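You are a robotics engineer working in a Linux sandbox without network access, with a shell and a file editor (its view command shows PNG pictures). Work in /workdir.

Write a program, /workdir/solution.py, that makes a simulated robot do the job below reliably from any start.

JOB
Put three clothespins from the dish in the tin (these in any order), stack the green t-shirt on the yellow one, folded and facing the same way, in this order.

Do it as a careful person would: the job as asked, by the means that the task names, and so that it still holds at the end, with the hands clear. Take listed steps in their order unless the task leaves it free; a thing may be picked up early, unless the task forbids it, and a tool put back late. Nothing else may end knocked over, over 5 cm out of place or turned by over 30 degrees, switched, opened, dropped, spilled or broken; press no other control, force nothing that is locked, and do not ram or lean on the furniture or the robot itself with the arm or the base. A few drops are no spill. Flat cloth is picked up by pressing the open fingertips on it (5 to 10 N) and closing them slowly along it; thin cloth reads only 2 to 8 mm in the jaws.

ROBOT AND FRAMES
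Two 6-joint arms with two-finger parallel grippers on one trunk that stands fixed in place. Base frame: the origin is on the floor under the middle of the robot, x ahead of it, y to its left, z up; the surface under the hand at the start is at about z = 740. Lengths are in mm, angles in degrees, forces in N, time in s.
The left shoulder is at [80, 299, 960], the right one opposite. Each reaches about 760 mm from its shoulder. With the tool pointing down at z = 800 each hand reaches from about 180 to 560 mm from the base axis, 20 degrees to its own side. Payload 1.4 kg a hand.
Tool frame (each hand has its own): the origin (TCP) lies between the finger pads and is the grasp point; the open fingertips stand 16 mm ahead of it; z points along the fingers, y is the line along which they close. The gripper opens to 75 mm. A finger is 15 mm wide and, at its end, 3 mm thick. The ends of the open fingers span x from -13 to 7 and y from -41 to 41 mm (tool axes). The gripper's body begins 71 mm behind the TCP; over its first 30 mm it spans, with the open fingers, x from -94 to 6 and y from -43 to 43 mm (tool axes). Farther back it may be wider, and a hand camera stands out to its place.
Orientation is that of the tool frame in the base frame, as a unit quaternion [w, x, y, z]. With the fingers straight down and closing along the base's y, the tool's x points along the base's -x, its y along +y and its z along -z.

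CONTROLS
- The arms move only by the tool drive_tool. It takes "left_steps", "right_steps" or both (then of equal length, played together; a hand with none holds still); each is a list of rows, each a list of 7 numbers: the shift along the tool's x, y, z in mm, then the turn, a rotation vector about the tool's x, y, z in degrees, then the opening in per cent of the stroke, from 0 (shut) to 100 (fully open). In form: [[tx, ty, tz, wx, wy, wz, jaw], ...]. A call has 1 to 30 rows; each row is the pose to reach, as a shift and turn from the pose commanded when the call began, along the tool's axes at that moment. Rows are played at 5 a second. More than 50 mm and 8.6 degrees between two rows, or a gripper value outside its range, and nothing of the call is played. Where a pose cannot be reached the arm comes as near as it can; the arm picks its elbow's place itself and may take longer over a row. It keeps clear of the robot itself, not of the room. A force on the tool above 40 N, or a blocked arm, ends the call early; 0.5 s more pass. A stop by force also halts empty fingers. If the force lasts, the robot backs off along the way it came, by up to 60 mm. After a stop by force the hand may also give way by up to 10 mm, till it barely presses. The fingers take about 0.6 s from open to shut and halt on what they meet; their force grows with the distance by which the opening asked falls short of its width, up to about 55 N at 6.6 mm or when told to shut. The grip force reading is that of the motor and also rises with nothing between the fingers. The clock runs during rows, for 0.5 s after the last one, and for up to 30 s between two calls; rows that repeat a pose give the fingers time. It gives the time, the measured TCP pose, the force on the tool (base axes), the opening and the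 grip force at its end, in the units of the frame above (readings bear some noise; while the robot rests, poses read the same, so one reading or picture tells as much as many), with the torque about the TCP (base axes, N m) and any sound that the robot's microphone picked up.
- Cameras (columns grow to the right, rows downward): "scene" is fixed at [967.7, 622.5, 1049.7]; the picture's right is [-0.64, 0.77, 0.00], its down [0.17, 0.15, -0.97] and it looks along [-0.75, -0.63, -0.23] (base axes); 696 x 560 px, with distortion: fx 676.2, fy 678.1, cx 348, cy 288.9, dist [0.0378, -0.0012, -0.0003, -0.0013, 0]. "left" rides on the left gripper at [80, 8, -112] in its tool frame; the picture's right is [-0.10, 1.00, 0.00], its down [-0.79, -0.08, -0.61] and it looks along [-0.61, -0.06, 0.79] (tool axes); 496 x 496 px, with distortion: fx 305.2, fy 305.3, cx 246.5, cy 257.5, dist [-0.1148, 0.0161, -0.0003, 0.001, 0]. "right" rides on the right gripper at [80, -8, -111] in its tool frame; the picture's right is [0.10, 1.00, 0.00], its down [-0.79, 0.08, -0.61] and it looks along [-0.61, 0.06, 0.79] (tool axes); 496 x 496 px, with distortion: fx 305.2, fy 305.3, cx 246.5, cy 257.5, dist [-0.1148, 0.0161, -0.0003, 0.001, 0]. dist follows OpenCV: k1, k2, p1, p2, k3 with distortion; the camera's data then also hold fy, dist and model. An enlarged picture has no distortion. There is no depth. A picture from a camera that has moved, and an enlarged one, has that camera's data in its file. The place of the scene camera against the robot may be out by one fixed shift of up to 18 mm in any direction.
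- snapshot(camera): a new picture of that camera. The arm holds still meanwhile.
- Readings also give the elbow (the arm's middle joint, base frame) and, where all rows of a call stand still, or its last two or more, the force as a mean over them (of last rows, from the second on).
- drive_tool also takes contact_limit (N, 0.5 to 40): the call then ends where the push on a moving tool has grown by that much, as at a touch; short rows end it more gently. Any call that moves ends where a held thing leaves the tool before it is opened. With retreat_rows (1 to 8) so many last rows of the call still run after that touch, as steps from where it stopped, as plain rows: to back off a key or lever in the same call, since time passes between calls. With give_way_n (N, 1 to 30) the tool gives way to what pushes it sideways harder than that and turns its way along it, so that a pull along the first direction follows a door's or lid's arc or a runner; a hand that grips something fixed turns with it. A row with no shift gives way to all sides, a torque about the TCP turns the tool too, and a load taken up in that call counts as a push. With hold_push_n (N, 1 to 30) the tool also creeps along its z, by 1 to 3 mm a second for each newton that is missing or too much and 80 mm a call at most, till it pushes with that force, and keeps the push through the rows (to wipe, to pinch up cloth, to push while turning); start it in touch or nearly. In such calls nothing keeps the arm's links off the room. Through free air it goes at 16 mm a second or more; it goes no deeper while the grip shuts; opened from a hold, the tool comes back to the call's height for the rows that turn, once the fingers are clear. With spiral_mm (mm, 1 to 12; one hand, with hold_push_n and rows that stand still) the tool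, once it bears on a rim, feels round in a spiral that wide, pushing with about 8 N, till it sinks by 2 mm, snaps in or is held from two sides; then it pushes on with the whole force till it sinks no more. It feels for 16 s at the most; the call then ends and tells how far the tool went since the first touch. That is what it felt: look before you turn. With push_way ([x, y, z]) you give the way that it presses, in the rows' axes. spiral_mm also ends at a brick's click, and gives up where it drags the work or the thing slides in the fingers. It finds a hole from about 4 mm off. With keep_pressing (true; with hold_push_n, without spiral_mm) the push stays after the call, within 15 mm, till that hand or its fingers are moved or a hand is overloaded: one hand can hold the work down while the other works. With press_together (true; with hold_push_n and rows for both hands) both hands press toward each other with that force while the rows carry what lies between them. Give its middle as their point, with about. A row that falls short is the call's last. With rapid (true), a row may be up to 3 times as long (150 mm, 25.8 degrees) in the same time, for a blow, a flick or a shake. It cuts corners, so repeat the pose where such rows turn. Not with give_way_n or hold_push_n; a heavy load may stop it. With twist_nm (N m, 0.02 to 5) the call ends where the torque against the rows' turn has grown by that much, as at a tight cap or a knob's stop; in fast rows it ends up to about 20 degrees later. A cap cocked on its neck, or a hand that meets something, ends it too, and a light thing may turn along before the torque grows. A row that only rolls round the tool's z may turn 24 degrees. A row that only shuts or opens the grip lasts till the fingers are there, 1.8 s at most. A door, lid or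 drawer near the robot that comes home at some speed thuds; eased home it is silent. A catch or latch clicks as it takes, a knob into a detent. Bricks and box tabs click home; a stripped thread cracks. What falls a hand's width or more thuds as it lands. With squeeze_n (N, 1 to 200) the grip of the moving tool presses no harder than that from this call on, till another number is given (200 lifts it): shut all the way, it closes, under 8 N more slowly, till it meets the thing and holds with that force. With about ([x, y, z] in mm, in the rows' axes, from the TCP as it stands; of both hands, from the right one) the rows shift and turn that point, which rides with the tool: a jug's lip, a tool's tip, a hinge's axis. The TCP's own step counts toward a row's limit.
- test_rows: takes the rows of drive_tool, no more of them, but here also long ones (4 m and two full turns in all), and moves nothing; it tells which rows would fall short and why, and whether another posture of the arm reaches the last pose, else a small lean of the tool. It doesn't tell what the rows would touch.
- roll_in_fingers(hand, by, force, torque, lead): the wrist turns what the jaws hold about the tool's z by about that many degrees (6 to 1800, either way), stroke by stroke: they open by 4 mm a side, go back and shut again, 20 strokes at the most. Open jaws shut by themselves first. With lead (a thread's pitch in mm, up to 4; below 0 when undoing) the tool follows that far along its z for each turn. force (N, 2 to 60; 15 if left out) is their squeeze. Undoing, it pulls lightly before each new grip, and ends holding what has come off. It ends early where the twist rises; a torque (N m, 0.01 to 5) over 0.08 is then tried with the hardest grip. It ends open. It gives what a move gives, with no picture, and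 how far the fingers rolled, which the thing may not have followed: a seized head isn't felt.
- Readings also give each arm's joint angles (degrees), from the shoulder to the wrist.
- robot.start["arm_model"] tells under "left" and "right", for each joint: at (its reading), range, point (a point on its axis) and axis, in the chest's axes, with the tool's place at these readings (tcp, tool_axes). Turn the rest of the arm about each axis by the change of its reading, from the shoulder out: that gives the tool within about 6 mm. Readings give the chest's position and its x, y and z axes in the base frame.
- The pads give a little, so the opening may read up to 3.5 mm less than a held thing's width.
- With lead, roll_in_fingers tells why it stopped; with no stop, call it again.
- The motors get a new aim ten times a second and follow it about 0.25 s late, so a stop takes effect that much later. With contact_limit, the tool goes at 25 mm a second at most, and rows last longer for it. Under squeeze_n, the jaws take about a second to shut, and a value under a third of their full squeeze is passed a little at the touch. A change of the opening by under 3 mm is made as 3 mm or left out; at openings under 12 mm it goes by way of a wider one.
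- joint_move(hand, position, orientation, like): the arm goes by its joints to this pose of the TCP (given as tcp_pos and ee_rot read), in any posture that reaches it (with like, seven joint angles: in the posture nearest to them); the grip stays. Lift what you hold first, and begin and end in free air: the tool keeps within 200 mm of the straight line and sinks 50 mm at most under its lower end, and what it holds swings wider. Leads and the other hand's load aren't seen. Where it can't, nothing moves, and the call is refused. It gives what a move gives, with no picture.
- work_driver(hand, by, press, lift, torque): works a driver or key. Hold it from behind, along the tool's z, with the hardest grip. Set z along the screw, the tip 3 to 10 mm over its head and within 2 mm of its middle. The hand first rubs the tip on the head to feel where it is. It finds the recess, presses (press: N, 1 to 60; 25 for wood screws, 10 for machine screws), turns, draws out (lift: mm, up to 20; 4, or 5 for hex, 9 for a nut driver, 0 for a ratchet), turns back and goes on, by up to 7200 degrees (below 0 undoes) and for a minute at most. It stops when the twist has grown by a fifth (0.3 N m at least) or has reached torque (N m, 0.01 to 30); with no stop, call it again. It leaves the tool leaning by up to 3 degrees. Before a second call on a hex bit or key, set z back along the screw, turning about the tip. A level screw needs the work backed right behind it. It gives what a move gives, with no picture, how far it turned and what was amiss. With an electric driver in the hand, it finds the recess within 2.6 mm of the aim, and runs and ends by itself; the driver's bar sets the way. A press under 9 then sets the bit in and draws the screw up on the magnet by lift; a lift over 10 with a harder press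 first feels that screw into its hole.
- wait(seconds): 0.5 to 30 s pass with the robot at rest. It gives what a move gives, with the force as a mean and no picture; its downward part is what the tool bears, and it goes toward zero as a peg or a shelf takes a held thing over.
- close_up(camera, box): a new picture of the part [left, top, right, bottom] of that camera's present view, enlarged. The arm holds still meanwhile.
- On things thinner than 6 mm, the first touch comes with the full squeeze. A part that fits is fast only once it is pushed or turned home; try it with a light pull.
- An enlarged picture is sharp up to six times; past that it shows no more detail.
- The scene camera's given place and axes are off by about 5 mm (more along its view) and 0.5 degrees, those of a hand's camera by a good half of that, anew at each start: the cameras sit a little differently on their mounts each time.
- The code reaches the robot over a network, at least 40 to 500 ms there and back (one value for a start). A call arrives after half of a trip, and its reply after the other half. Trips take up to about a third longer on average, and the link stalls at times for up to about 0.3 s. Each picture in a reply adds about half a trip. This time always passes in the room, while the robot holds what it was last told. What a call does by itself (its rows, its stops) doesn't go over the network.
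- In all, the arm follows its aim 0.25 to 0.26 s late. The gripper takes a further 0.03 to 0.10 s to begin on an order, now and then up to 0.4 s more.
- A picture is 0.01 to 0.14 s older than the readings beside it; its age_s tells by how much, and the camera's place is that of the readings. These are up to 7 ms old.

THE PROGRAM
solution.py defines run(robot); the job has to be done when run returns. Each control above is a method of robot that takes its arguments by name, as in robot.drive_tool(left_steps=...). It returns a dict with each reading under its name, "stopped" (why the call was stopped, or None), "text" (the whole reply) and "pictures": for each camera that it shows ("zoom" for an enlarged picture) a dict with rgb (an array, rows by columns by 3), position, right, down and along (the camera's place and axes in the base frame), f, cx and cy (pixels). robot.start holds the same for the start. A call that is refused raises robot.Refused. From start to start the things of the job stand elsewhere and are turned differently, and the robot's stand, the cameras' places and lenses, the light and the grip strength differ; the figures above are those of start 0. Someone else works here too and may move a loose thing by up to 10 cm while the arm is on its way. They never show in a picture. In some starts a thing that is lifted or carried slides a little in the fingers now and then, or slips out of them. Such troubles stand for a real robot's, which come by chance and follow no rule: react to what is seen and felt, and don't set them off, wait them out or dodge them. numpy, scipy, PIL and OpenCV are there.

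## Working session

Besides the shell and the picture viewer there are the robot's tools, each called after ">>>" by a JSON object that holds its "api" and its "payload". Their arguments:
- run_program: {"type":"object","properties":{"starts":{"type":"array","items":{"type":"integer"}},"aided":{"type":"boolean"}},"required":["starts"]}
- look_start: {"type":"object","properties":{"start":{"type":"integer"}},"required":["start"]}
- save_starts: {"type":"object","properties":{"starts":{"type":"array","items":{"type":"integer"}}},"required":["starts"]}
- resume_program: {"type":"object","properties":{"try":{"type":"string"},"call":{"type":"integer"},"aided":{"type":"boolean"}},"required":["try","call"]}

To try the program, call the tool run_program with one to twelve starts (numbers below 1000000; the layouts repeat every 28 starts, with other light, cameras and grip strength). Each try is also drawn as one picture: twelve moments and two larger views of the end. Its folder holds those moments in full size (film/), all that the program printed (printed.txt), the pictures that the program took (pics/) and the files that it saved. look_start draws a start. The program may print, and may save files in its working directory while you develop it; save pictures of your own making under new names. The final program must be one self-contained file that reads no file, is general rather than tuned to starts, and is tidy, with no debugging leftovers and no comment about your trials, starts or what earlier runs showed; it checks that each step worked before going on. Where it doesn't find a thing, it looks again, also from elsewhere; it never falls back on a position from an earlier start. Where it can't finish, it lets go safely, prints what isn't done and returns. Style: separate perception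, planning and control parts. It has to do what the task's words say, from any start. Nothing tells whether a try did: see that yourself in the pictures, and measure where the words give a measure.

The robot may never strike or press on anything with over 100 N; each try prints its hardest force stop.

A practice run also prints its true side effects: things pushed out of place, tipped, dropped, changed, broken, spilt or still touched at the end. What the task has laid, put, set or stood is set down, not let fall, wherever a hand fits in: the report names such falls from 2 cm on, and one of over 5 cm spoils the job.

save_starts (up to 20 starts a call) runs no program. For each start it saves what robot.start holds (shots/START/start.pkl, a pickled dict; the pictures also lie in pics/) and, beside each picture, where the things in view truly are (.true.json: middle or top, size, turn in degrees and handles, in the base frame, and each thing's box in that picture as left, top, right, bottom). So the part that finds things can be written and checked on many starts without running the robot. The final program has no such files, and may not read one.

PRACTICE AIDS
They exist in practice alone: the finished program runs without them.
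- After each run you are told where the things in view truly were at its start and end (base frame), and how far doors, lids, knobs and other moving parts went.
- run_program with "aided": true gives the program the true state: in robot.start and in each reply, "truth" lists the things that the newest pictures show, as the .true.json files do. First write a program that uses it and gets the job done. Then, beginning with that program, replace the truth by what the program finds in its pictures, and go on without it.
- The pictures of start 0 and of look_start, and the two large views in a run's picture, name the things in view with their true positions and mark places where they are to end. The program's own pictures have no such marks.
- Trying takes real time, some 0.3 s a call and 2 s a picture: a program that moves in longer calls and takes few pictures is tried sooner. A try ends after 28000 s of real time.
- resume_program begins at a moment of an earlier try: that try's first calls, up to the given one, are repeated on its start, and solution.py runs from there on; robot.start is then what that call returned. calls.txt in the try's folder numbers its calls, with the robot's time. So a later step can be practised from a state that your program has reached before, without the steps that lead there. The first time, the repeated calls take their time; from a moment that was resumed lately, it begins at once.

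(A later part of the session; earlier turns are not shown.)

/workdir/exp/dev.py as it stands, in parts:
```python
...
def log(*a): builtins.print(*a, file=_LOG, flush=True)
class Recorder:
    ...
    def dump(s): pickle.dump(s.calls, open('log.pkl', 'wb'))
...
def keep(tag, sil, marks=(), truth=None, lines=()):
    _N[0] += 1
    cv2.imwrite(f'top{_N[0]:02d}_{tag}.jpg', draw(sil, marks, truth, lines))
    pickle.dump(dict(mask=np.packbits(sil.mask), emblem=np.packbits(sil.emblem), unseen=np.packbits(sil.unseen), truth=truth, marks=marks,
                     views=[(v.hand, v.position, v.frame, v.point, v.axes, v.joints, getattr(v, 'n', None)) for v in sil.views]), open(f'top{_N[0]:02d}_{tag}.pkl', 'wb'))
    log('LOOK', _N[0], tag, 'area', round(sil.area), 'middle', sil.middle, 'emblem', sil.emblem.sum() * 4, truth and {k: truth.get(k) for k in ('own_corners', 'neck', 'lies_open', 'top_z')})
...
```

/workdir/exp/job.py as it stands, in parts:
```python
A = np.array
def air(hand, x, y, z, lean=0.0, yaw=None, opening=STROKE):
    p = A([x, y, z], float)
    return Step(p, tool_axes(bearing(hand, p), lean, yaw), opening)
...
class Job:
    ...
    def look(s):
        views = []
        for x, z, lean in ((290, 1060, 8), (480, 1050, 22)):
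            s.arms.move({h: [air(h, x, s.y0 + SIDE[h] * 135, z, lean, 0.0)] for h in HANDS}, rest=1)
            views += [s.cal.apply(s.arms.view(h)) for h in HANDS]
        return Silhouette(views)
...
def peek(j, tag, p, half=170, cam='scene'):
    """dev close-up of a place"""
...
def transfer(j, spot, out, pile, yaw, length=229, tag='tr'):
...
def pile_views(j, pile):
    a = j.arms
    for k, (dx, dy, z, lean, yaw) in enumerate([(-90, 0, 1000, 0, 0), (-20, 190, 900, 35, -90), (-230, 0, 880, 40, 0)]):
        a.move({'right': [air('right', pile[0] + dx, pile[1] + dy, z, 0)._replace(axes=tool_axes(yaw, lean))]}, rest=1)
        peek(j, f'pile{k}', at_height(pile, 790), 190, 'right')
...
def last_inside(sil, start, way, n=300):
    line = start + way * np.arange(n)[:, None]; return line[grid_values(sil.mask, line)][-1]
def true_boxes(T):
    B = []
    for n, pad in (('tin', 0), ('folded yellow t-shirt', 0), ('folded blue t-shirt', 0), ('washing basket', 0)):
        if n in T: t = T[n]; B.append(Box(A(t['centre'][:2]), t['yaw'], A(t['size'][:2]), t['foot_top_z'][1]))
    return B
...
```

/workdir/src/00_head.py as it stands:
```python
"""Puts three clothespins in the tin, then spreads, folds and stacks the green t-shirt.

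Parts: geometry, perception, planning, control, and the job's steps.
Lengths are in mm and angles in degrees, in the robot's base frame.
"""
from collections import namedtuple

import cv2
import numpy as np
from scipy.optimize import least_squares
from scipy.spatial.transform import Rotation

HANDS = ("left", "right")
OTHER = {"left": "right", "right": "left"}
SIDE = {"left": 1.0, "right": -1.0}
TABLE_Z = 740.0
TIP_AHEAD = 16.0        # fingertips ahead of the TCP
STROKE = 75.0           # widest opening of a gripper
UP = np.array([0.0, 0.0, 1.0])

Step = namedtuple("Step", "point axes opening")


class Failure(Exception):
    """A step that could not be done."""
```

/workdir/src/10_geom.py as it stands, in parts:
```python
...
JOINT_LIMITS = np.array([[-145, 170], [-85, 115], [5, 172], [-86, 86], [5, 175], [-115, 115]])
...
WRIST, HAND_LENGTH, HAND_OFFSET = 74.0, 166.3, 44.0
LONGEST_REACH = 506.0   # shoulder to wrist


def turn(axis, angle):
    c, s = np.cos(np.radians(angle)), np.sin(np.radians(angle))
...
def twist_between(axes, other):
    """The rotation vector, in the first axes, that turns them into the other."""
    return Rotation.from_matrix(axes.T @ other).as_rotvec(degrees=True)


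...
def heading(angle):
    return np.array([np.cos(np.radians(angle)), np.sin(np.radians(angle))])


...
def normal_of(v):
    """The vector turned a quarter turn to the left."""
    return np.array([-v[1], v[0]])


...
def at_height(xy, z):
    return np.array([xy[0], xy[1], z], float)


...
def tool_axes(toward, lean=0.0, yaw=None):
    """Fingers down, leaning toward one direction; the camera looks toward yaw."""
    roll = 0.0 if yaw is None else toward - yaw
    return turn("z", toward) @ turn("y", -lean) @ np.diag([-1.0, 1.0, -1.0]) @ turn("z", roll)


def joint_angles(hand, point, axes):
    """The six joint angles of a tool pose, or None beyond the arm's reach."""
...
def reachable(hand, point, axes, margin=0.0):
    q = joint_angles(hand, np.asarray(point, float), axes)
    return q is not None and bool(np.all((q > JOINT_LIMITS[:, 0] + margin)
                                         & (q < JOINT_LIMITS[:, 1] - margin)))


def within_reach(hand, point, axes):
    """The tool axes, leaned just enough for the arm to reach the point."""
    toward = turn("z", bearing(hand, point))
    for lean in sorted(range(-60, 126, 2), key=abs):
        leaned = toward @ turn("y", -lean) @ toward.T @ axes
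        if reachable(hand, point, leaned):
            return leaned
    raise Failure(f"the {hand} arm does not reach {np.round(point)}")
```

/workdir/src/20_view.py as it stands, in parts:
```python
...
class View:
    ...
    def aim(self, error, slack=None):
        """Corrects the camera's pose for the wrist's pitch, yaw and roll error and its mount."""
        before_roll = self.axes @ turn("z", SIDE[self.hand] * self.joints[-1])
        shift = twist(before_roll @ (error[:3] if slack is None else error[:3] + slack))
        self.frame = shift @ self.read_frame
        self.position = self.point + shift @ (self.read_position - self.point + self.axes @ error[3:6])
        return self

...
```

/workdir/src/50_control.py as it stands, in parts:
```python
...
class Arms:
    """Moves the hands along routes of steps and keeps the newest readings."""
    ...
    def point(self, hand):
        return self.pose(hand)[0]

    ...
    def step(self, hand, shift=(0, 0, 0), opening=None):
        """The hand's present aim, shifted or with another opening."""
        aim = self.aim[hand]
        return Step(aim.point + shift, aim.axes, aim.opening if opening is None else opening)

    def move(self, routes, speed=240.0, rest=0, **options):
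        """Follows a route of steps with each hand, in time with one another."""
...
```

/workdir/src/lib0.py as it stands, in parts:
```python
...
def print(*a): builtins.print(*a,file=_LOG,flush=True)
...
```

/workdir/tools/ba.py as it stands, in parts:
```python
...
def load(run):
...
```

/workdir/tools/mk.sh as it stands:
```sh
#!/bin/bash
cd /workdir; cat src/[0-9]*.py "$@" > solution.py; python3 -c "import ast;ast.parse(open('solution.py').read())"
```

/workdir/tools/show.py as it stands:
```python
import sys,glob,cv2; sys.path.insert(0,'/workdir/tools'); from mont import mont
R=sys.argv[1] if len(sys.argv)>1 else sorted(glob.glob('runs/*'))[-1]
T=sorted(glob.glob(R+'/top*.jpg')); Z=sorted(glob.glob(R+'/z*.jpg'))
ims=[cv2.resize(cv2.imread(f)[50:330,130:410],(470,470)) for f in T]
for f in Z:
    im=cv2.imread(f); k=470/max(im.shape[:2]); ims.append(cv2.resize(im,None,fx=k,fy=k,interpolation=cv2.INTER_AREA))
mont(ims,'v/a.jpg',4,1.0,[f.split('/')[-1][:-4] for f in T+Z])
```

View /workdir/v/a.jpg

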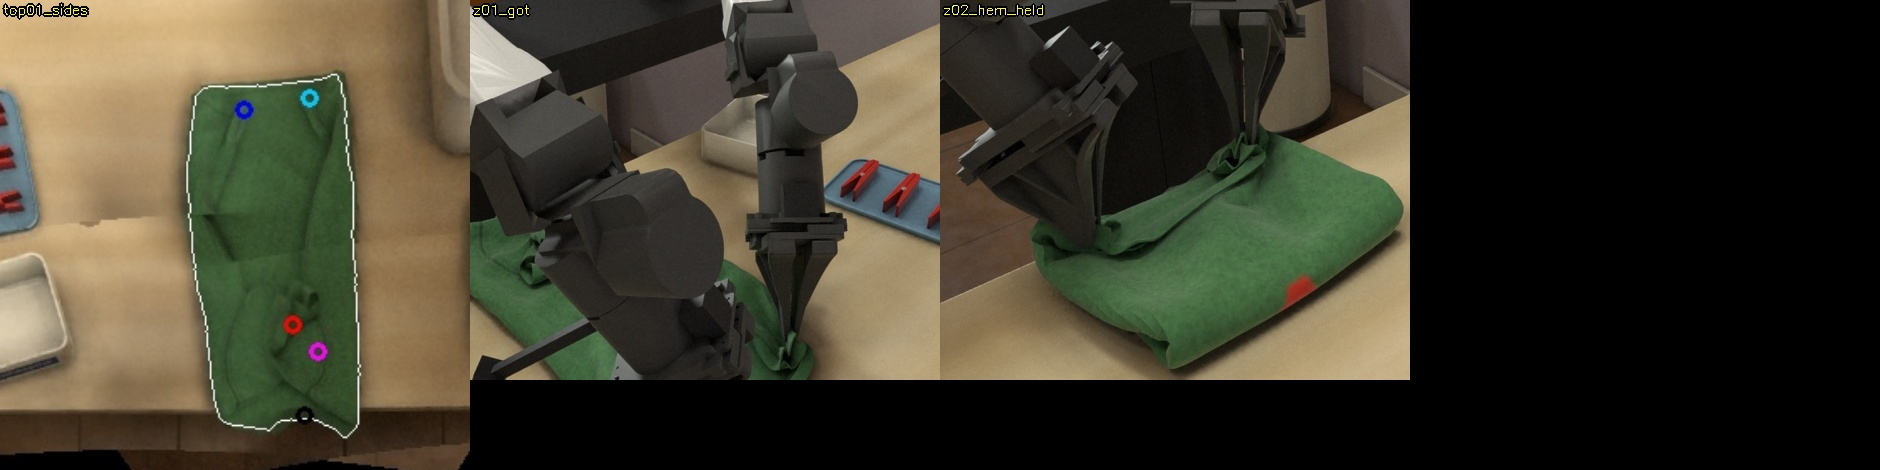

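```bash
cd /workdir; tail -3 runs/011_start20/calls.txt
cat > exp/e8.py <<'EOF'
def go(robot):
    a = Arms(robot); a.move({h: [a.step(h, A([0, 0, 25.])), air(h, a.aim[h].point[0] + 20, a.aim[h].point[1] + SIDE[h] * 60, 950, 0, 0, 30)] for h in HANDS})
    j = Job(robot); a = j.arms; tr = lambda: robot.truth.get('green t-shirt'); j.scene = robot.snapshot(camera='scene')['pictures']['scene']
    u = heading(5); v = normal_of(u); B = true_boxes(robot.truth)
    sil = j.look(); keep('packet', sil, [], tr()); peek(j, 'packet', at_height(sil.middle, 750), 200)
    edge = last_inside(sil, sil.middle, u)
    Y = robot.truth['folded yellow t-shirt']; pile = A(Y['centre'][:2])
    transfer(j, edge - u * 18, u, pile, Y['yaw'] + 90)
    pile_views(j, pile); log(tr())
EOF
tools/mk.sh exp/dev.py exp/job.py exp/e8.py
```

```text
186 291.3 s drive_tool
187 291.4 s close_up
188 292.7 s drive_tool
```

>>> {"api": "resume_program", "payload": {"try": "011_start20", "call": 188, "aided": true}}

```text
start 20: the program ran to its end; ended at 294 s after 1 calls; force stops 0; side effects: none; picture: runs/012_start20/film.png
truly, at the start (base frame, mm): clothespin middle [514.0, 228.0, 752.0], turned -79.0 degrees; wash tin top [366.0, 199.0, 744.0], turned -73.0 degrees; clothespin middle [616.0, 249.0, 752.0], turned -79.0 degrees; clothespin middle [565.0, 239.0, 752.0], turned -79.0 degrees; green t-shirt middle [490.0, -83.0, 775.0], its own corners (two of the hem, then the upper outer ends) [[483.0, -127.0, 741.0], [463.0, -77.0, 742.0], [481.0, 32.0, 741.0], [548.0, -123.0, 741.0]], the middle of its top edge [491.0, -54.0, 796.0], 18% lying open; tin middle [366.0, 199.0, 762.0], turned -73.0 degrees; dish middle [565.0, 239.0, 744.0], turned -79.0 degrees
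truly, at the end (base frame, mm): clothespin middle [514.0, 228.0, 752.0], turned -79.0 degrees; clothespin middle [616.0, 249.0, 752.0], turned -79.0 degrees; clothespin middle [565.0, 239.0, 752.0], turned -79.0 degrees; green t-shirt middle [353.0, -122.0, 754.0], its own corners (two of the hem, then the upper outer ends) [[275.0, -100.0, 779.0], [293.0, -184.0, 775.0], [346.0, -135.0, 765.0], [348.0, -160.0, 748.0]], the middle of its top edge [265.0, -143.0, 729.0], 25% lying open; folded blue t-shirt middle [431.0, -434.0, 750.0], turned -90.0 degrees; folded yellow t-shirt middle [432.0, -438.0, 771.0], turned -88.0 degrees; tin middle [368.0, 205.0, 762.0], turned -73.0 degrees; dish middle [565.0, 239.0, 744.0], turned -79.0 degrees
play(rows[first:first + self.MOST_ROWS], options)
    ~~~~~~~~~~^^^^^^^^^^^^^^^^^^^^^^^^^^^^^^^^^^^^^^^^^^^^^
  File "solution.py", line 605, in _play
    raise Failure(f"a move was stopped: {trouble}")
<run_path>.Failure: a move was stopped: left hand out of reach, approached as far as the arm can
```

```bash
cd /workdir; python3 tools/show.py; tail -22 runs/012_start20/log.txt | cut -c1-420
```

```text
#1 t=293.7 real=7 rows=9 L [283.8 -52.1 810.2] w24.3 F[ 0.8 -0.1 -2.2] R [ 294.9 -214.1  824.6] w23.7 F[-0.2 -0.1 -3.7] 
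Traceback (most recent call last):
  File "solution.py", line 662, in run
    try: go(rec)
         ~~^^^^^
  File "solution.py", line 858, in go
    a = Arms(robot); a.move({h: [a.step(h, A([0, 0, 25.])), air(h, a.aim[h].point[0] + 20, a.aim[h].point[1] + SIDE[h] * 60, 950, 0, 0, 30)] for h in HANDS})
                     ~~~~~~^^^^^^^^^^^^^^^^^^^^^^^^^^^^^^^^^^^^^^^^^^^^^^^^^^^^^^^^^^^^^^^^^^^^^^^^^^^^^^^^^^^^^^^^^^^^^^^^^^^^^^^^^^^^^^^^^^^^^^^^^^^^^^^^^^
  File "solution.py", line 575, in move
    self._play(rows[first:first + self.MOST_ROWS], options)
    ~~~~~~~~~~^^^^^^^^^^^^^^^^^^^^^^^^^^^^^^^^^^^^^^^^^^^^^
  File "solution.py", line 605, in _play
    raise Failure(f"a move was stopped: {trouble}")
<run_path>.Failure: a move was stopped: left hand out of reach, approached as far as the arm can
Traceback (most recent call last):
  File "/workdir/tools/show.py", line 7, in <module>
    mont(ims,'v/a.jpg',4,1.0,[f.split('/')[-1][:-4] for f in T+Z])
    ~~~~^^^^^^^^^^^^^^^^^^^^^^^^^^^^^^^^^^^^^^^^^^^^^^^^^^^^^^^^^^
  File "/workdir/tools/mont.py", line 4, in mont
    h=max(i.shape[0] for i in ims); w=max(i.shape[1] for i in ims)
ValueError: max() iterable argument is empty
```

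View /workdir/v/a.jpg

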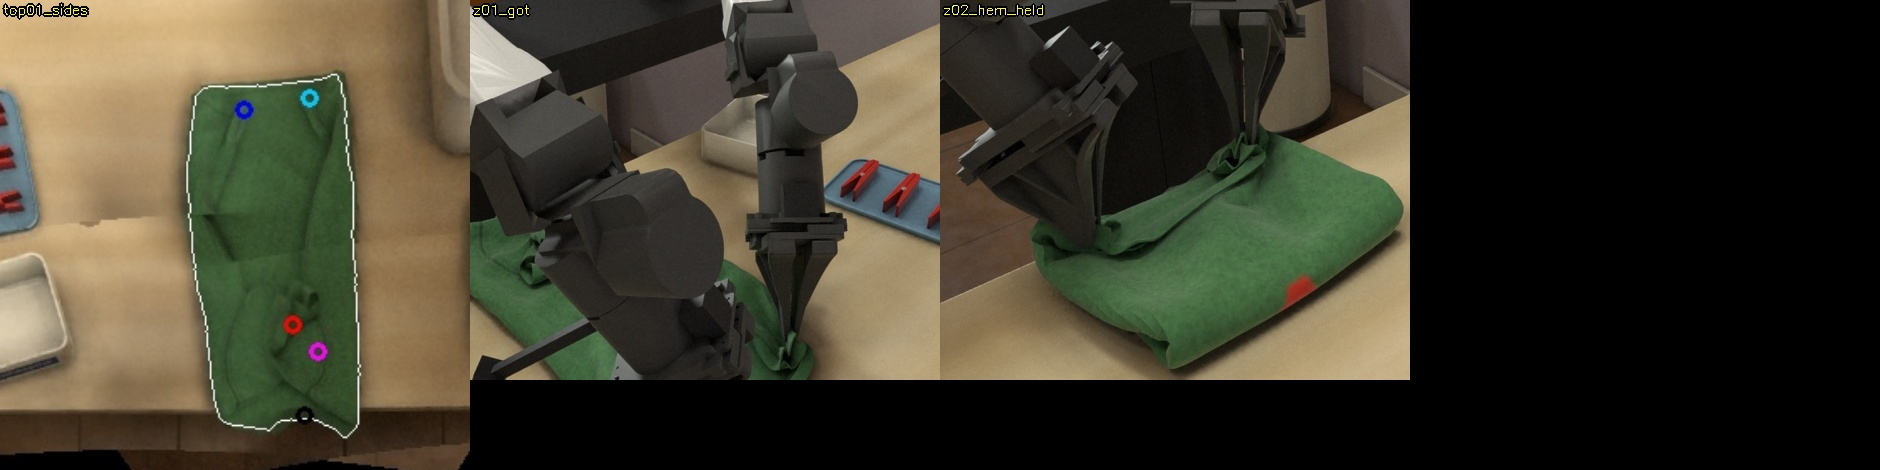

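```bash
cd /workdir; python3 - <<'EOF'
import pickle
c=pickle.load(open('runs/012_start20/log.pkl','rb'))
print(c[-1][2]['text'][:1500])
EOF
cat > exp/e9.py <<'EOF'
def go(robot):
    a = Arms(robot); out = []
    a.move({'right': [air('right', 250, -450, 1000)], 'left': [air('left', 350, 200, 1000)]})
    aim = a.aim['left']
    def row(p, ax): return [*((p - aim.point) @ aim.axes).tolist(), *twist_between(aim.axes, ax).tolist(), 100.]
    for z in (770, 850, 950, 1050, 1180):
        for y in (100, -50, -150):
            for lean, yaw in ((0, 0), (0, -45), (0, -90), (20, 0), (20, -45), (40, 0), (40, -45), (40, -75), (70, -45)):
                ax = tool_axes(yaw, lean); xs = [x for x in range(420, 170, -10) if reachable('left', A([x, y, z], float), ax)]
                if len(xs) < 2: continue
                r = robot.test_rows(left_steps=[row(A([x, y, z], float), ax) for x in xs])
                out.append((z, y, lean, yaw, xs, r['text']))
    pickle.dump(out, open('reach.pkl', 'wb'))
EOF
tools/mk.sh exp/dev.py exp/job.py exp/e9.py
```

```text
time_s: 293.7
left_tcp_pos: [283.8, -52.1, 810.2]
left_ee_rot: [0.339, 0.345, 0.868, -0.114]
left_wrist_force: [0.8, -0.1, -2.2]
left_torque: [-0.18, -0.08, -0.15]
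left_grip_width: 24.3
left_gripper_force: 0.0
left_joint angles: [61.9, 23.0, 0.0, 127.3, -10.1, 104.3, 13.3]
left_elbow: [118.0, 191.3, 1202.9]
left hand out of reach, approached as far as the arm can: row 2 (row 2: the arm would meet the robot's body; short by 15.0 mm and 6.0 degrees)
right_tcp_pos: [294.9, -214.1, 824.6]
right_ee_rot: [0.254, -0.282, 0.921, 0.092]
right_wrist_force: [-0.2, -0.1, -3.7]
right_torque: [0.07, -0.03, 0.02]
right_grip_width: 23.7
right_gripper_force: 0.0
right_joint angles: [15.7, -9.0, 0.0, 154.2, 5.2, 79.3, -15.4]
right_elbow: [39.9, -305.9, 1221.0]
left joints allow a turn about the tool's z of: [70.0, 0.0]
right joints allow a turn about the tool's z of: [140.0, -110.0]
chest position: [0.1, -0.2, 960.0]
chest axes: [[1.0, 0.0, 0.0], [0.0, 1.0, 0.0], [0.0, 0.0, 1.0]]
```

>>> {"api": "run_program", "payload": {"starts": [20], "aided": true}}

```text
start 20: the program ran to its end; ended at 15 s after 99 calls; force stops 0; side effects: none; picture: runs/013_start20/film.png
truly, at the start (base frame, mm): clothespin middle [514.0, 228.0, 752.0], turned -79.0 degrees; wash tin top [366.0, 199.0, 744.0], turned -73.0 degrees; clothespin middle [616.0, 249.0, 752.0], turned -79.0 degrees; clothespin middle [565.0, 239.0, 752.0], turned -79.0 degrees; green t-shirt middle [490.0, -83.0, 775.0], its own corners (two of the hem, then the upper outer ends) [[483.0, -127.0, 741.0], [463.0, -77.0, 742.0], [481.0, 32.0, 741.0], [548.0, -123.0, 741.0]], the middle of its top edge [491.0, -54.0, 796.0], 18% lying open; tin middle [366.0, 199.0, 762.0], turned -73.0 degrees; dish middle [565.0, 239.0, 744.0], turned -79.0 degrees
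truly, at the end (base frame, mm): clothespin middle [514.0, 228.0, 752.0], turned -79.0 degrees; wash tin top [366.0, 199.0, 744.0], turned -73.0 degrees; clothespin middle [616.0, 249.0, 752.0], turned -79.0 degrees; clothespin middle [565.0, 239.0, 752.0], turned -79.0 degrees; green t-shirt middle [490.0, -83.0, 775.0], its own corners (two of the hem, then the upper outer ends) [[483.0, -127.0, 741.0], [463.0, -77.0, 742.0], [481.0, 32.0, 741.0], [548.0, -123.0, 741.0]], the middle of its top edge [491.0, -54.0, 796.0], 18% lying open; tin middle [366.0, 199.0, 762.0], turned -73.0 degrees; folded yellow t-shirt middle [432.0, -438.0, 771.0], turned -88.0 degrees; folded blue t-shirt middle [431.0, -434.0, 750.0], turned -90.0 degrees; dish middle [565.0, 239.0, 744.0], turned -79.0 degrees
```

```bash
cd /workdir; python3 - <<'EOF'
import pickle,glob
o=pickle.load(open(sorted(glob.glob('runs/*'))[-1]+'/reach.pkl','rb'))
for r in o[:3]+o[14:17]: print(r[:4], r[4][0], r[4][-1], r[5][:600]); print()
EOF
```

```text
(770, 100, 0, 0) 420 180 every row is in reach

(770, 100, 0, -45) 420 180 left hand would fall short: row 22, 23, 24, 25 (row 22: the arm would meet the robot's body; short by 4.0 mm and 0.0 degrees; no clear posture reaches the last pose from here)

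(770, 100, 0, -90) 420 180 left hand would fall short: row 21, 22, 23, 24, 25 (row 21: the arm would meet the robot's body; short by 7.0 mm and 0.0 degrees; no clear posture reaches the last pose from here)

(770, -50, 40, 0) 420 180 left hand would fall short: row 12, 13, 14, 15, 16, 17, 18, 19, 20, 21, 22, 23, 24, 25 (row 12: the arm would meet the robot's body; short by 11.0 mm and 0.0 degrees; no clear posture reaches the last pose from here)

(770, -50, 40, -45) 420 180 left hand would fall short: row 16, 17, 18, 19, 20, 21, 22, 23, 24, 25 (row 16: the arm would meet the robot's body; short by 5.0 mm and 0.0 degrees; no clear posture reaches the last pose from here)

(770, -50, 40, -75) 420 180 left hand would fall short: row 20, 21, 22, 23, 24, 25 (row 20: the arm would meet the robot's body; short by 6.0 mm and 0.0 degrees; no clear posture reaches the last pose from here)
```

```bash
cd /workdir; cat > tools/t2.py <<'EOF'
import pickle,glob,re,numpy as np
exec(open('src/00_head.py').read()); exec(open('src/10_geom.py').read())
o=pickle.load(open('runs/013_start20/reach.pkl','rb'))
np.set_printoptions(precision=0,suppress=True,linewidth=200)
for z,y,lean,yaw,xs,t in o:
    m=re.search(r'row (\d+): ([^;]*); short by ([\d.]+)',t)
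    if m:
        x=xs[int(m[1])-1]+float(m[3]); ax=tool_axes(yaw,lean); p=np.array([x,y,z])
        print(z,y,lean,yaw,'x',x,m[2][14:30],'cam',p+ax@[80,8,-112],'wrist',p+ax@[-44,0,-166.3])
    else: print(z,y,lean,yaw,'ok to',xs[-1])
EOF
python3 tools/t2.py
```

```text
770 100 0 0 ok to 180
770 100 0 -45 x 214.0 meet the robot's cam [163. 162. 882.] wrist [245.  69. 936.]
770 100 0 -90 x 227.0 meet the robot's cam [235. 180. 882.] wrist [227.  56. 936.]
770 100 20 0 x 302.0 meet the robot's cam [189. 108. 848.] wrist [286. 100. 941.]
770 100 20 -45 x 262.0 meet the robot's cam [187. 186. 848.] wrist [251. 111. 941.]
770 100 40 0 x 323.0 meet the robot's cam [190. 108. 804.] wrist [250. 100. 926.]
770 100 40 -45 x 275.0 meet the robot's cam [186. 200. 804.] wrist [223. 152. 926.]
770 100 40 -75 x 236.0 meet the robot's cam [209. 231. 804.] wrist [217. 171. 926.]
770 100 70 -45 ok to 400
770 -50 0 0 ok to 180
770 -50 0 -45 x 214.0 meet the robot's cam [163.  12. 882.] wrist [245. -81. 936.]
770 -50 0 -90 x 228.0 meet the robot's cam [236.  30. 882.] wrist [228. -94. 936.]
770 -50 20 0 x 303.0 meet the robot's cam [190. -42. 848.] wrist [287. -50. 941.]
770 -50 20 -45 x 261.0 meet the robot's cam [186.  36. 848.] wrist [250. -39. 941.]
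770 -50 40 0 x 321.0 meet the robot's cam [188. -42. 804.] wrist [248. -50. 926.]
770 -50 40 -45 x 275.0 meet the robot's cam [186.  50. 804.] wrist [223.   2. 926.]
770 -50 40 -75 x 236.0 meet the robot's cam [209.  81. 804.] wrist [217.  21. 926.]
770 -50 70 -45 x 334.0 meet the robot's cam [246.  49. 733.] wrist [234.  50. 868.]
770 -150 0 0 ok to 180
770 -150 0 -45 x 214.0 meet the robot's cam [163. -88. 882.] wrist [ 245. -181.  936.]
770 -150 0 -90 x 229.0 meet the robot's cam [237. -70. 882.] wrist [ 229. -194.  936.]
770 -150 20 0 x 302.0 meet the robot's cam [ 189. -142.  848.] wrist [ 286. -150.  941.]
770 -150 20 -45 x 262.0 meet the robot's cam [187. -64. 848.] wrist [ 251. -139.  941.]
770 -150 40 0 x 321.0 meet the robot's cam [ 188. -142.  804.] wrist [ 248. -150.  926.]
770 -150 40 -45 x 275.0 meet the robot's cam [186. -50. 804.] wrist [223. -98. 926.]
770 -150 40 -75 x 236.0 meet the robot's cam [209. -19. 804.] wrist [217. -79. 926.]
770 -150 70 -45 x 321.0 meet the robot's cam [233. -51. 733.] wrist [221. -50. 868.]
850 100 0 0 ok to 180
850 100 0 -45 x 200.0 meet the robot's cam [149. 162. 962.] wrist [ 231.   69. 1016.]
850 100 0 -90 x 209.0 meet the robot's cam [217. 180. 962.] wrist [ 209.   56. 1016.]
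850 100 20 0 ok to 180
850 100 20 -45 x 202.0 meet the robot's cam [127. 186. 928.] wrist [ 191.  111. 1021.]
850 100 40 0 ok to 180
850 100 40 -45 x 207.0 meet the robot's cam [118. 200. 884.] wrist [ 155.  152. 1006.]
850 100 40 -75 x 213.0 meet the robot's cam [186. 231. 884.] wrist [ 194.  171. 1006.]
850 100 70 -45 ok to 320
850 -50 0 0 ok to 180
850 -50 0 -45 x 200.0 meet the robot's cam [149.  12. 962.] wrist [ 231.  -81. 1016.]
850 -50 0 -90 x 209.0 meet the robot's cam [217.  30. 962.] wrist [ 209.  -94. 1016.]
850 -50 20 0 ok to 180
850 -50 20 -45 x 202.0 meet the robot's cam [127.  36. 928.] wrist [ 191.  -39. 1021.]
850 -50 40 0 ok to 180
850 -50 40 -45 x 207.0 meet the robot's cam [118.  50. 884.] wrist [ 155.    2. 1006.]
850 -50 40 -75 x 213.0 meet the robot's cam [186.  81. 884.] wrist [ 194.   21. 1006.]
850 -50 70 -45 x 277.0 meet the robot's cam [189.  49. 813.] wrist [177.  50. 948.]
850 -150 0 0 ok to 180
850 -150 0 -45 x 213.0 meet the robot's cam [162. -88. 962.] wrist [ 244. -181. 1016.]
850 -150 20 0 ok to 180
850 -150 20 -45 x 202.0 meet the robot's cam [127. -64. 928.] wrist [ 191. -139. 1021.]
850 -150 40 0 ok to 180
850 -150 40 -45 x 208.0 meet the robot's cam [119. -50. 884.] wrist [ 156.  -98. 1006.]
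850 -150 40 -75 x 213.0 meet the robot's cam [186. -19. 884.] wrist [ 194.  -79. 1006.]
850 -150 70 -45 x 277.0 meet the robot's cam [189. -51. 813.] wrist [177. -50. 948.]
950 100 0 0 ok to 180
950 100 0 -45 ok to 180
950 100 0 -90 ok to 180
950 100 20 0 ok to 180
950 100 20 -45 ok to 180
950 100 40 0 ok to 180
950 100 40 -45 ok to 180
950 100 40 -75 ok to 180
950 100 70 -45 ok to 180
950 -50 0 0 ok to 180
950 -50 0 -45 ok to 180
950 -50 0 -90 ok to 180
950 -50 20 0 ok to 180
950 -50 20 -45 ok to 180
950 -50 40 0 ok to 180
950 -50 40 -45 ok to 180
950 -50 40 -75 ok to 180
950 -50 70 -45 ok to 180
950 -150 20 0 ok to 180
950 -150 20 -45 ok to 180
950 -150 40 0 ok to 180
950 -150 40 -45 ok to 180
950 -150 40 -75 ok to 180
950 -150 70 -45 ok to 180
1050 100 20 0 ok to 180
1050 100 20 -45 ok to 180
1050 100 40 0 ok to 180
1050 100 40 -45 ok to 180
1050 100 40 -75 ok to 180
1050 100 70 -45 ok to 180
1050 -50 20 -45 ok to 180
1050 -50 40 0 ok to 180
1050 -50 40 -45 ok to 180
1050 -50 40 -75 ok to 180
1050 -50 70 -45 ok to 180
1050 -150 40 -45 ok to 180
1050 -150 40 -75 ok to 180
1050 -150 70 -45 ok to 180
1180 100 40 -45 ok to 180
1180 100 40 -75 ok to 180
1180 100 70 -45 ok to 180
1180 -50 40 -45 ok to 200
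1180 -50 40 -75 ok to 180
1180 -50 70 -45 ok to 180
1180 -150 70 -45 ok to 180
```

```bash
cd /workdir; python3 - <<'EOF'
s=open('src/10_geom.py').read()
s=s.replace('''LONGEST_REACH = 506.0   # shoulder to wrist
''','''LONGEST_REACH = 506.0   # shoulder to wrist
CAMERA = np.array([80.0, 0.0, -112.0])
TRUNK_FRONT, TRUNK_TOP = 197.0, 886.0   # a hand camera keeps ahead of the one or above the other
''')
s=s.replace('''    q = joint_angles(hand, np.asarray(point, float), axes)
    return q is not None and bool(np.all((q > JOINT_LIMITS[:, 0] + margin)
                                         & (q < JOINT_LIMITS[:, 1] - margin)))
''','''    camera = point + axes @ CAMERA
    if camera[0] < TRUNK_FRONT + margin and camera[2] < TRUNK_TOP + margin:
        return False
    q = joint_angles(hand, point, axes)
    return q is not None and bool(np.all((q > JOINT_LIMITS[:, 0] + margin)
                                         & (q < JOINT_LIMITS[:, 1] - margin)))
''')
open('src/10_geom.py','w').write(s)
s=open('exp/e8.py').read()
s=s.replace("a.step(h, A([0, 0, 25.]))","a.step(h, A([8, 0, 25.]))")
open('exp/e8.py','w').write(s)
EOF
tools/mk.sh exp/dev.py exp/job.py exp/e8.py
```

```text
(no output)
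```

>>> {"api": "resume_program", "payload": {"try": "011_start20", "call": 188, "aided": true}}

```text
start 20: the program ran to its end; ended at 298 s after 4 calls; force stops 0; side effects: none; picture: runs/014_start20/film.png
truly, at the start (base frame, mm): clothespin middle [514.0, 228.0, 752.0], turned -79.0 degrees; wash tin top [366.0, 199.0, 744.0], turned -73.0 degrees; clothespin middle [616.0, 249.0, 752.0], turned -79.0 degrees; clothespin middle [565.0, 239.0, 752.0], turned -79.0 degrees; green t-shirt middle [490.0, -83.0, 775.0], its own corners (two of the hem, then the upper outer ends) [[483.0, -127.0, 741.0], [463.0, -77.0, 742.0], [481.0, 32.0, 741.0], [548.0, -123.0, 741.0]], the middle of its top edge [491.0, -54.0, 796.0], 18% lying open; tin middle [366.0, 199.0, 762.0], turned -73.0 degrees; dish middle [565.0, 239.0, 744.0], turned -79.0 degrees
truly, at the end (base frame, mm): clothespin middle [514.0, 228.0, 752.0], turned -79.0 degrees; wash tin top [368.0, 205.0, 744.0], turned -73.0 degrees; clothespin middle [616.0, 249.0, 752.0], turned -79.0 degrees; clothespin middle [565.0, 239.0, 752.0], turned -79.0 degrees; green t-shirt middle [353.0, -122.0, 754.0], its own corners (two of the hem, then the upper outer ends) [[271.0, -101.0, 778.0], [294.0, -184.0, 775.0], [346.0, -135.0, 764.0], [348.0, -160.0, 748.0]], the middle of its top edge [265.0, -143.0, 729.0], 25% lying open; folded yellow t-shirt middle [432.0, -438.0, 771.0], turned -88.0 degrees; tin middle [368.0, 205.0, 762.0], turned -73.0 degrees; folded blue t-shirt middle [431.0, -434.0, 750.0], turned -90.0 degrees; dish middle [565.0, 239.0, 744.0], turned -79.0 degrees
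play(rows[first:first + self.MOST_ROWS], options)
    ~~~~~~~~~~^^^^^^^^^^^^^^^^^^^^^^^^^^^^^^^^^^^^^^^^^^^^^
  File "solution.py", line 610, in _play
    raise Failure(f"a move was stopped: {trouble}")
<run_path>.Failure: a move was stopped: left hand out of reach, approached as far as the arm can
```

```bash
cd /workdir; rm v/a.jpg; python3 tools/show.py; tail -22 runs/014_start20/log.txt | cut -c1-420
```

```text
#1 t=295.5 real=11 rows=11 L [300.7   8.7 949.6] w30.3 F[-2.7  3.  -1.4] R [ 313.3 -267.   950. ] w29.7 F[-4.1  0.  -2.4] 
#4 t=297.5 real=14 rows=12 L [304.4  15.6 961.1] w29.1 F[-2.5  1.4 -0.6] R [ 329.2 -265.   967.7] w28.8 F[-0.8  0.4 -0.6] 
Traceback (most recent call last):
  File "solution.py", line 667, in run
    try: go(rec)
         ~~^^^^^
  File "solution.py", line 864, in go
    j = Job(robot); a = j.arms; tr = lambda: robot.truth.get('green t-shirt'); j.scene = robot.snapshot(camera='scene')['pictures']['scene']
  File "solution.py", line 686, in __init__
    a.move({'left': [air('left', *l)], 'right': [air('right', *r)]}, rest=1); views += [a.view(h) for h in HANDS]
    ~~~~~~^^^^^^^^^^^^^^^^^^^^^^^^^^^^^^^^^^^^^^^^^^^^^^^^^^^^^^^^^^^^^^^^^^
  File "solution.py", line 580, in move
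    self._play(rows[first:first + self.MOST_ROWS], options)
    ~~~~~~~~~~^^^^^^^^^^^^^^^^^^^^^^^^^^^^^^^^^^^^^^^^^^^^^
  File "solution.py", line 610, in _play
    raise Failure(f"a move was stopped: {trouble}")
<run_path>.Failure: a move was stopped: left hand out of reach, approached as far as the arm can
Traceback (most recent call last):
  File "/workdir/tools/show.py", line 7, in <module>
    mont(ims,'v/a.jpg',4,1.0,[f.split('/')[-1][:-4] for f in T+Z])
    ~~~~^^^^^^^^^^^^^^^^^^^^^^^^^^^^^^^^^^^^^^^^^^^^^^^^^^^^^^^^^^
  File "/workdir/tools/mont.py", line 4, in mont
    h=max(i.shape[0] for i in ims); w=max(i.shape[1] for i in ims)
ValueError: max() iterable argument is empty
```

View /workdir/v/a.jpg

```text
The path /workdir/v/a.jpg does not exist. Please provide a valid path.
```

```bash
cd /workdir; python3 - <<'EOF'
import pickle
c=pickle.load(open('runs/014_start20/log.pkl','rb'))
print(c[-1][2]['text'][:1500]); print(c[0][2]['text'][:1500])
import numpy as np; np.set_printoptions(precision=1,suppress=True); print(np.array(c[-1][1]['left_steps']))
EOF
```

```text
time_s: 297.5
left_tcp_pos: [304.4, 15.6, 961.1]
left_ee_rot: [-0.061, -0.007, 0.998, 0.013]
left_wrist_force: [-2.5, 1.4, -0.6]
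left_torque: [0.02, -0.01, -0.03]
left_grip_width: 29.1
left_gripper_force: 0.2
left_joint angles: [43.0, 36.9, 0.0, 61.7, 87.5, 86.2, 43.6]
left_elbow: [190.0, 178.0, 1171.1]
left hand out of reach, approached as far as the arm can: row 2 (row 2: joint 4 at its end (1 is at the shoulder); short by 16.0 mm and 7.0 degrees)
right_tcp_pos: [329.2, -265.0, 967.7]
right_ee_rot: [-0.06, 0.032, 0.998, 0.0]
right_wrist_force: [-0.8, 0.4, -0.6]
right_torque: [-0.01, -0.03, -0.05]
right_grip_width: 28.8
right_gripper_force: 0.2
right_joint angles: [5.4, 15.7, 0.0, 91.1, 80.1, 89.1, 9.0]
right_elbow: [151.1, -290.9, 1214.0]
left joints allow a turn about the tool's z of: [10.0, -70.0]
right joints allow a turn about the tool's z of: [110.0, -130.0]
chest position: [0.1, -0.2, 960.0]
chest axes: [[1.0, 0.0, 0.0], [0.0, 1.0, 0.0], [0.0, 0.0, 1.0]]
time_s: 295.5
left_tcp_pos: [300.7, 8.7, 949.6]
left_ee_rot: [-0.003, 0.002, 1.0, 0.001]
left_wrist_force: [-2.7, 3.0, -1.4]
left_torque: [-0.03, -0.06, -0.01]
left_grip_width: 30.3
left_gripper_force: 0.0
left_joint angles: [45.6, 31.1, 0.0, 71.9, 77.3, 89.9, 45.5]
left_elbow: [169.0, 188.3, 1185.9]
right_tcp_pos: [313.3, -267.0, 950.0]
right_ee_rot: [-0.001, -0.001, 1.0, 0.001]
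right_wrist_force: [-4.1, 0.0, -2.4]
right_torque: [0.06, 0.01, 0.01]
right_grip_width: 29.7
right_gripper_force: 0.0
right_joint angles: [6.3, 6.4, 0.0, 104.6, 69.1, 89.9, 6.2]
right_elbow: [108.9, -294.9, 1222.0]
left joints allow a turn about the tool's z of: [170.0, -70.0]
right joints allow a turn about the tool's z of: [110.0, -130.0]
chest position: [0.1, -0.2, 960.0]
chest axes: [[1.0, 0.0, 0.0], [0.0, 1.0, 0.0], [0.0, 0.0, 1.0]]
[[  -3.4    7.7  -12.3   -1.6    7.    -0.7   35.2]
 [  -6.8   15.4  -24.7   -3.2   14.1   -1.4   38. ]
 [ -10.2   23.1  -37.    -4.8   21.1   -2.1   40.9]
 [ -15.4   34.7  -55.5   -4.    14.2   -6.4   45.1]
 [ -20.5   46.2  -74.    -3.2    7.3  -10.6   49.3]
 [ -30.7   69.3 -111.    -4.8   10.9  -15.9   57.8]
 [ -40.9   92.4 -148.1   -6.4   14.6  -21.2   66.2]
 [ -51.2  115.5 -185.1   -8.    18.2  -26.5   74.7]
 [ -61.4  138.6 -222.1   -9.6   21.9  -31.7   83.1]
 [ -71.7  161.8 -259.1  -11.2   25.5  -37.    91.6]
 [ -81.9  184.9 -296.1  -12.8   29.2  -42.3  100. ]
 [ -81.9  184.9 -296.1  -12.8   29.2  -42.3  100. ]]
```

```bash
cd /workdir; python3 - <<'EOF'
s=open('src/10_geom.py').read()
s=s.replace("sorted(range(-60, 126, 2), key=abs)","sorted(range(-60, 126, 2), key=lambda lean: max(lean, -4 * lean))")
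open('src/10_geom.py','w').write(s)
s=open('exp/e8.py').read()
s=s.replace("a.aim[h].point[1] + SIDE[h] * 60, 950","a.aim[h].point[1] + SIDE[h] * 60, 900")
open('exp/e8.py','w').write(s)
EOF
tools/mk.sh exp/dev.py exp/job.py exp/e8.py
```

```text
(no output)
```

>>> {"api": "resume_program", "payload": {"try": "011_start20", "call": 188, "aided": true}}

```text
start 20: the program ran to its end; ended at 297 s after 4 calls; force stops 0; side effects: none; picture: runs/015_start20/film.png
truly, at the start (base frame, mm): clothespin middle [514.0, 228.0, 752.0], turned -79.0 degrees; wash tin top [366.0, 199.0, 744.0], turned -73.0 degrees; clothespin middle [616.0, 249.0, 752.0], turned -79.0 degrees; clothespin middle [565.0, 239.0, 752.0], turned -79.0 degrees; green t-shirt middle [490.0, -83.0, 775.0], its own corners (two of the hem, then the upper outer ends) [[483.0, -127.0, 741.0], [463.0, -77.0, 742.0], [481.0, 32.0, 741.0], [548.0, -123.0, 741.0]], the middle of its top edge [491.0, -54.0, 796.0], 18% lying open; tin middle [366.0, 199.0, 762.0], turned -73.0 degrees; dish middle [565.0, 239.0, 744.0], turned -79.0 degrees
truly, at the end (base frame, mm): clothespin middle [514.0, 228.0, 752.0], turned -79.0 degrees; wash tin top [368.0, 205.0, 744.0], turned -73.0 degrees; clothespin middle [616.0, 249.0, 752.0], turned -79.0 degrees; clothespin middle [565.0, 239.0, 752.0], turned -79.0 degrees; green t-shirt middle [353.0, -122.0, 754.0], its own corners (two of the hem, then the upper outer ends) [[272.0, -101.0, 778.0], [294.0, -184.0, 775.0], [346.0, -135.0, 764.0], [348.0, -160.0, 748.0]], the middle of its top edge [265.0, -143.0, 729.0], 25% lying open; folded yellow t-shirt middle [432.0, -438.0, 771.0], turned -88.0 degrees; tin middle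 [368.0, 205.0, 762.0], turned -73.0 degrees; folded blue t-shirt middle [431.0, -434.0, 750.0], turned -90.0 degrees; dish middle [565.0, 239.0, 744.0], turned -79.0 degrees
play(rows[first:first + self.MOST_ROWS], options)
    ~~~~~~~~~~^^^^^^^^^^^^^^^^^^^^^^^^^^^^^^^^^^^^^^^^^^^^^
  File "solution.py", line 610, in _play
    raise Failure(f"a move was stopped: {trouble}")
<run_path>.Failure: a move was stopped: left hand out of reach, approached as far as the arm can
```

```bash
cd /workdir; python3 tools/show.py; tail -22 runs/015_start20/log.txt | cut -c1-420
```

```text
#1 t=295.5 real=12 rows=11 L [300.2   8.3 899.8] w30.3 F[-1.4  1.7 -0.8] R [ 313.1 -267.1  899.9] w29.7 F[-3.5  0.1 -1.6] 
#4 t=297.2 real=15 rows=12 L [308.1  23.5 924.3] w30.3 F[-3.9  2.9 -0.4] R [ 336.  -263.5  925.6] w29.7 F[-3.3  0.3 -1.4] 
Traceback (most recent call last):
  File "solution.py", line 667, in run
    try: go(rec)
         ~~^^^^^
  File "solution.py", line 864, in go
    j = Job(robot); a = j.arms; tr = lambda: robot.truth.get('green t-shirt'); j.scene = robot.snapshot(camera='scene')['pictures']['scene']
  File "solution.py", line 686, in __init__
    a.move({'left': [air('left', *l)], 'right': [air('right', *r)]}, rest=1); views += [a.view(h) for h in HANDS]
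    ~~~~~~^^^^^^^^^^^^^^^^^^^^^^^^^^^^^^^^^^^^^^^^^^^^^^^^^^^^^^^^^^^^^^^^^^
  File "solution.py", line 580, in move
    self._play(rows[first:first + self.MOST_ROWS], options)
    ~~~~~~~~~~^^^^^^^^^^^^^^^^^^^^^^^^^^^^^^^^^^^^^^^^^^^^^
  File "solution.py", line 610, in _play
    raise Failure(f"a move was stopped: {trouble}")
<run_path>.Failure: a move was stopped: left hand out of reach, approached as far as the arm can
Traceback (most recent call last):
  File "/workdir/tools/show.py", line 7, in <module>
    mont(ims,'v/a.jpg',4,1.0,[f.split('/')[-1][:-4] for f in T+Z])
    ~~~~^^^^^^^^^^^^^^^^^^^^^^^^^^^^^^^^^^^^^^^^^^^^^^^^^^^^^^^^^^
  File "/workdir/tools/mont.py", line 4, in mont
    h=max(i.shape[0] for i in ims); w=max(i.shape[1] for i in ims)
ValueError: max() iterable argument is empty
```

View /workdir/v/a.jpg

```text
The path /workdir/v/a.jpg does not exist. Please provide a valid path.
```

```bash
cd /workdir; python3 - <<'EOF'
import pickle
exec(open('src/00_head.py').read()); exec(open('src/10_geom.py').read())
np.set_printoptions(precision=1,suppress=True)
c=pickle.load(open('runs/015_start20/log.pkl','rb'))
r=c[-1][2]; print([ (k,v) for k,v in r.items() if 'reach' in k], r['left_joint angles']); print(np.array(c[-1][1]['left_steps']))
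for z in (900,930,960,990):
  p=np.array([305.,20,z])
  for lean in (-30,-20,-10,0,10,20,30):
    print(z,lean,joint_angles('left',p,tool_axes(-45,lean)), reachable('left',p,tool_axes(-45,lean)))
EOF
```

```text
[('left hand out of reach, approached as far as the arm can', 'row 3 (row 3: joint 4 at its end (1 is at the shoulder); short by 15.0 mm and 7.0 degrees)')] [40.7, 43.2, 0.0, 61.9, 87.7, 83.3, 41.3]
[[  -3.4    7.7  -12.3   -1.6    7.    -0.7   35.2]
 [  -6.8   15.4  -24.7   -3.2   14.1   -1.4   38. ]
 [ -10.2   23.1  -37.    -4.8   21.1   -2.1   40.9]
 [ -15.4   34.7  -55.5   -4.    14.2   -6.4   45.1]
 [ -20.5   46.2  -74.    -3.2    7.3  -10.6   49.3]
 [ -30.7   69.3 -111.    -4.8   10.9  -15.9   57.8]
 [ -40.9   92.4 -148.1   -6.4   14.6  -21.2   66.2]
 [ -51.2  115.5 -185.1   -8.    18.2  -26.5   74.7]
 [ -61.4  138.6 -222.1   -9.6   21.9  -31.7   83.1]
 [ -71.7  161.8 -259.1  -11.2   25.5  -37.    91.6]
 [ -81.9  184.9 -296.1  -12.8   29.2  -42.3  100. ]
 [ -81.9  184.9 -296.1  -12.8   29.2  -42.3  100. ]]
900 -30 None False
900 -20 [48.  57.8 43.7 98.5 89.   2.8] False
900 -10 [48.2 44.6 63.4 81.9 89.4  3.1] True
900 0 [48.4 33.8 78.9 67.3 90.   3.4] True
900 10 [48.7 24.1 92.6 53.3 90.6  3.6] True
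900 20 [ 49.   15.4 105.3  39.3  91.4   3.7] True
900 30 [ 49.3   7.7 117.4  25.   92.2   3.8] True
930 -30 None False
930 -20 None False
930 -10 [48.2 44.5 56.9 88.6 89.4  3.1] False
930 0 [48.4 33.1 73.2 73.7 90.   3.4] True
930 10 [48.7 23.  87.3 59.7 90.6  3.6] True
930 20 [ 49.   13.9 100.3  45.9  91.4   3.7] True
930 30 [ 49.3   5.6 112.5  31.9  92.2   3.8] True
960 -30 None False
960 -20 None False
960 -10 [48.2 45.6 48.  96.4 89.4  3.1] False
960 0 [48.4 33.2 66.2 80.6 90.   3.4] True
960 10 [48.7 22.6 81.  66.4 90.6  3.6] True
960 20 [49.  13.1 94.4 52.6 91.4  3.7] True
960 30 [ 49.3   4.4 106.9  38.8  92.2   3.8] True
990 -30 None False
990 -20 None False
990 -10 None False
990 0 [48.4 34.4 57.3 88.3 90.   3.4] False
990 10 [48.7 23.1 73.5 73.4 90.6  3.6] True
990 20 [49.  13.  87.6 59.4 91.4  3.7] True
990 30 [ 49.3   3.9 100.6  45.6  92.2   3.8] True
```

```bash
cd /workdir; sed -i 's/    j = Job(robot); a = j.arms; tr/    robot.start = robot.last; j = Job(robot); a = j.arms; tr/' exp/e8.py; tools/mk.sh exp/dev.py exp/job.py exp/e8.py
```

```text
(no output)
```

>>> {"api": "resume_program", "payload": {"try": "011_start20", "call": 188, "aided": true}}

```text
start 20: the program ran to its end; ended at 348 s after 40 calls; force stops 0; side effects: none; picture: runs/016_start20/film.png
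truly, at the start (base frame, mm): clothespin middle [514.0, 228.0, 752.0], turned -79.0 degrees; wash tin top [366.0, 199.0, 744.0], turned -73.0 degrees; clothespin middle [616.0, 249.0, 752.0], turned -79.0 degrees; clothespin middle [565.0, 239.0, 752.0], turned -79.0 degrees; green t-shirt middle [490.0, -83.0, 775.0], its own corners (two of the hem, then the upper outer ends) [[483.0, -127.0, 741.0], [463.0, -77.0, 742.0], [481.0, 32.0, 741.0], [548.0, -123.0, 741.0]], the middle of its top edge [491.0, -54.0, 796.0], 18% lying open; tin middle [366.0, 199.0, 762.0], turned -73.0 degrees; dish middle [565.0, 239.0, 744.0], turned -79.0 degrees
truly, at the end (base frame, mm): clothespin middle [514.0, 228.0, 752.0], turned -79.0 degrees; clothespin middle [616.0, 249.0, 752.0], turned -79.0 degrees; clothespin middle [565.0, 239.0, 752.0], turned -79.0 degrees; green t-shirt middle [401.0, -421.0, 797.0], its own corners (two of the hem, then the upper outer ends) [[513.0, -327.0, 792.0], [531.0, -489.0, 783.0], [406.0, -427.0, 792.0], [410.0, -443.0, 798.0]], the middle of its top edge [491.0, -417.0, 830.0], 28% lying open; folded yellow t-shirt middle [432.0, -438.0, 771.0], turned -88.0 degrees; folded blue t-shirt middle [431.0, -434.0, 750.0], turned -90.0 degrees; tin middle [368.0, 205.0, 762.0], turned -73.0 degrees; dish middle [565.0, 239.0, 744.0], turned -79.0 degrees
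lay(rows[first:first + self.MOST_ROWS], options)
    ~~~~~~~~~~^^^^^^^^^^^^^^^^^^^^^^^^^^^^^^^^^^^^^^^^^^^^^
  File "solution.py", line 610, in _play
    raise Failure(f"a move was stopped: {trouble}")
<run_path>.Failure: a move was stopped: right hand out of reach, approached as far as the arm can
```

```bash
cd /workdir; python3 tools/show.py; tail -22 runs/016_start20/log.txt | cut -c1-420
```

```text
#32 t=335.6 real=159 rows=6 R [ 337.6 -443.7  813. ] w6.0 F[1.  1.6 1.2] 
#33 t=338.3 real=175 rows=10 R [ 269.9 -442.9  981.4] w60.3 F[-0.3 -0.9 -2.4] 
#34 t=341.5 real=180 rows=13 R [ 342.8 -438.  1000. ] w73.2 F[-2.3  0.5 -1.7] 
#37 t=345.1 real=185 rows=13 R [ 412.3 -248.2  899.8] w73.2 F[-2.2 -1.1  0.6] 
#40 t=348.0 real=192 rows=12 R [ 261.6 -384.5  885.8] w73.2 F[-0.5  0.1  1.2] 
Traceback (most recent call last):
  File "solution.py", line 667, in run
    try: go(rec)
         ~~^^^^^
  File "solution.py", line 870, in go
    pile_views(j, pile); log(tr())
    ~~~~~~~~~~^^^^^^^^^
  File "solution.py", line 842, in pile_views
    a.move({'right': [air('right', pile[0] + dx, pile[1] + dy, z, 0)._replace(axes=tool_axes(yaw, lean))]}, rest=1)
    ~~~~~~^^^^^^^^^^^^^^^^^^^^^^^^^^^^^^^^^^^^^^^^^^^^^^^^^^^^^^^^^^^^^^^^^^^^^^^^^^^^^^^^^^^^^^^^^^^^^^^^^^^^^^^^^
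  File "solution.py", line 580, in move
    self._play(rows[first:first + self.MOST_ROWS], options)
    ~~~~~~~~~~^^^^^^^^^^^^^^^^^^^^^^^^^^^^^^^^^^^^^^^^^^^^^
  File "solution.py", line 610, in _play
    raise Failure(f"a move was stopped: {trouble}")
<run_path>.Failure: a move was stopped: right hand out of reach, approached as far as the arm can
```

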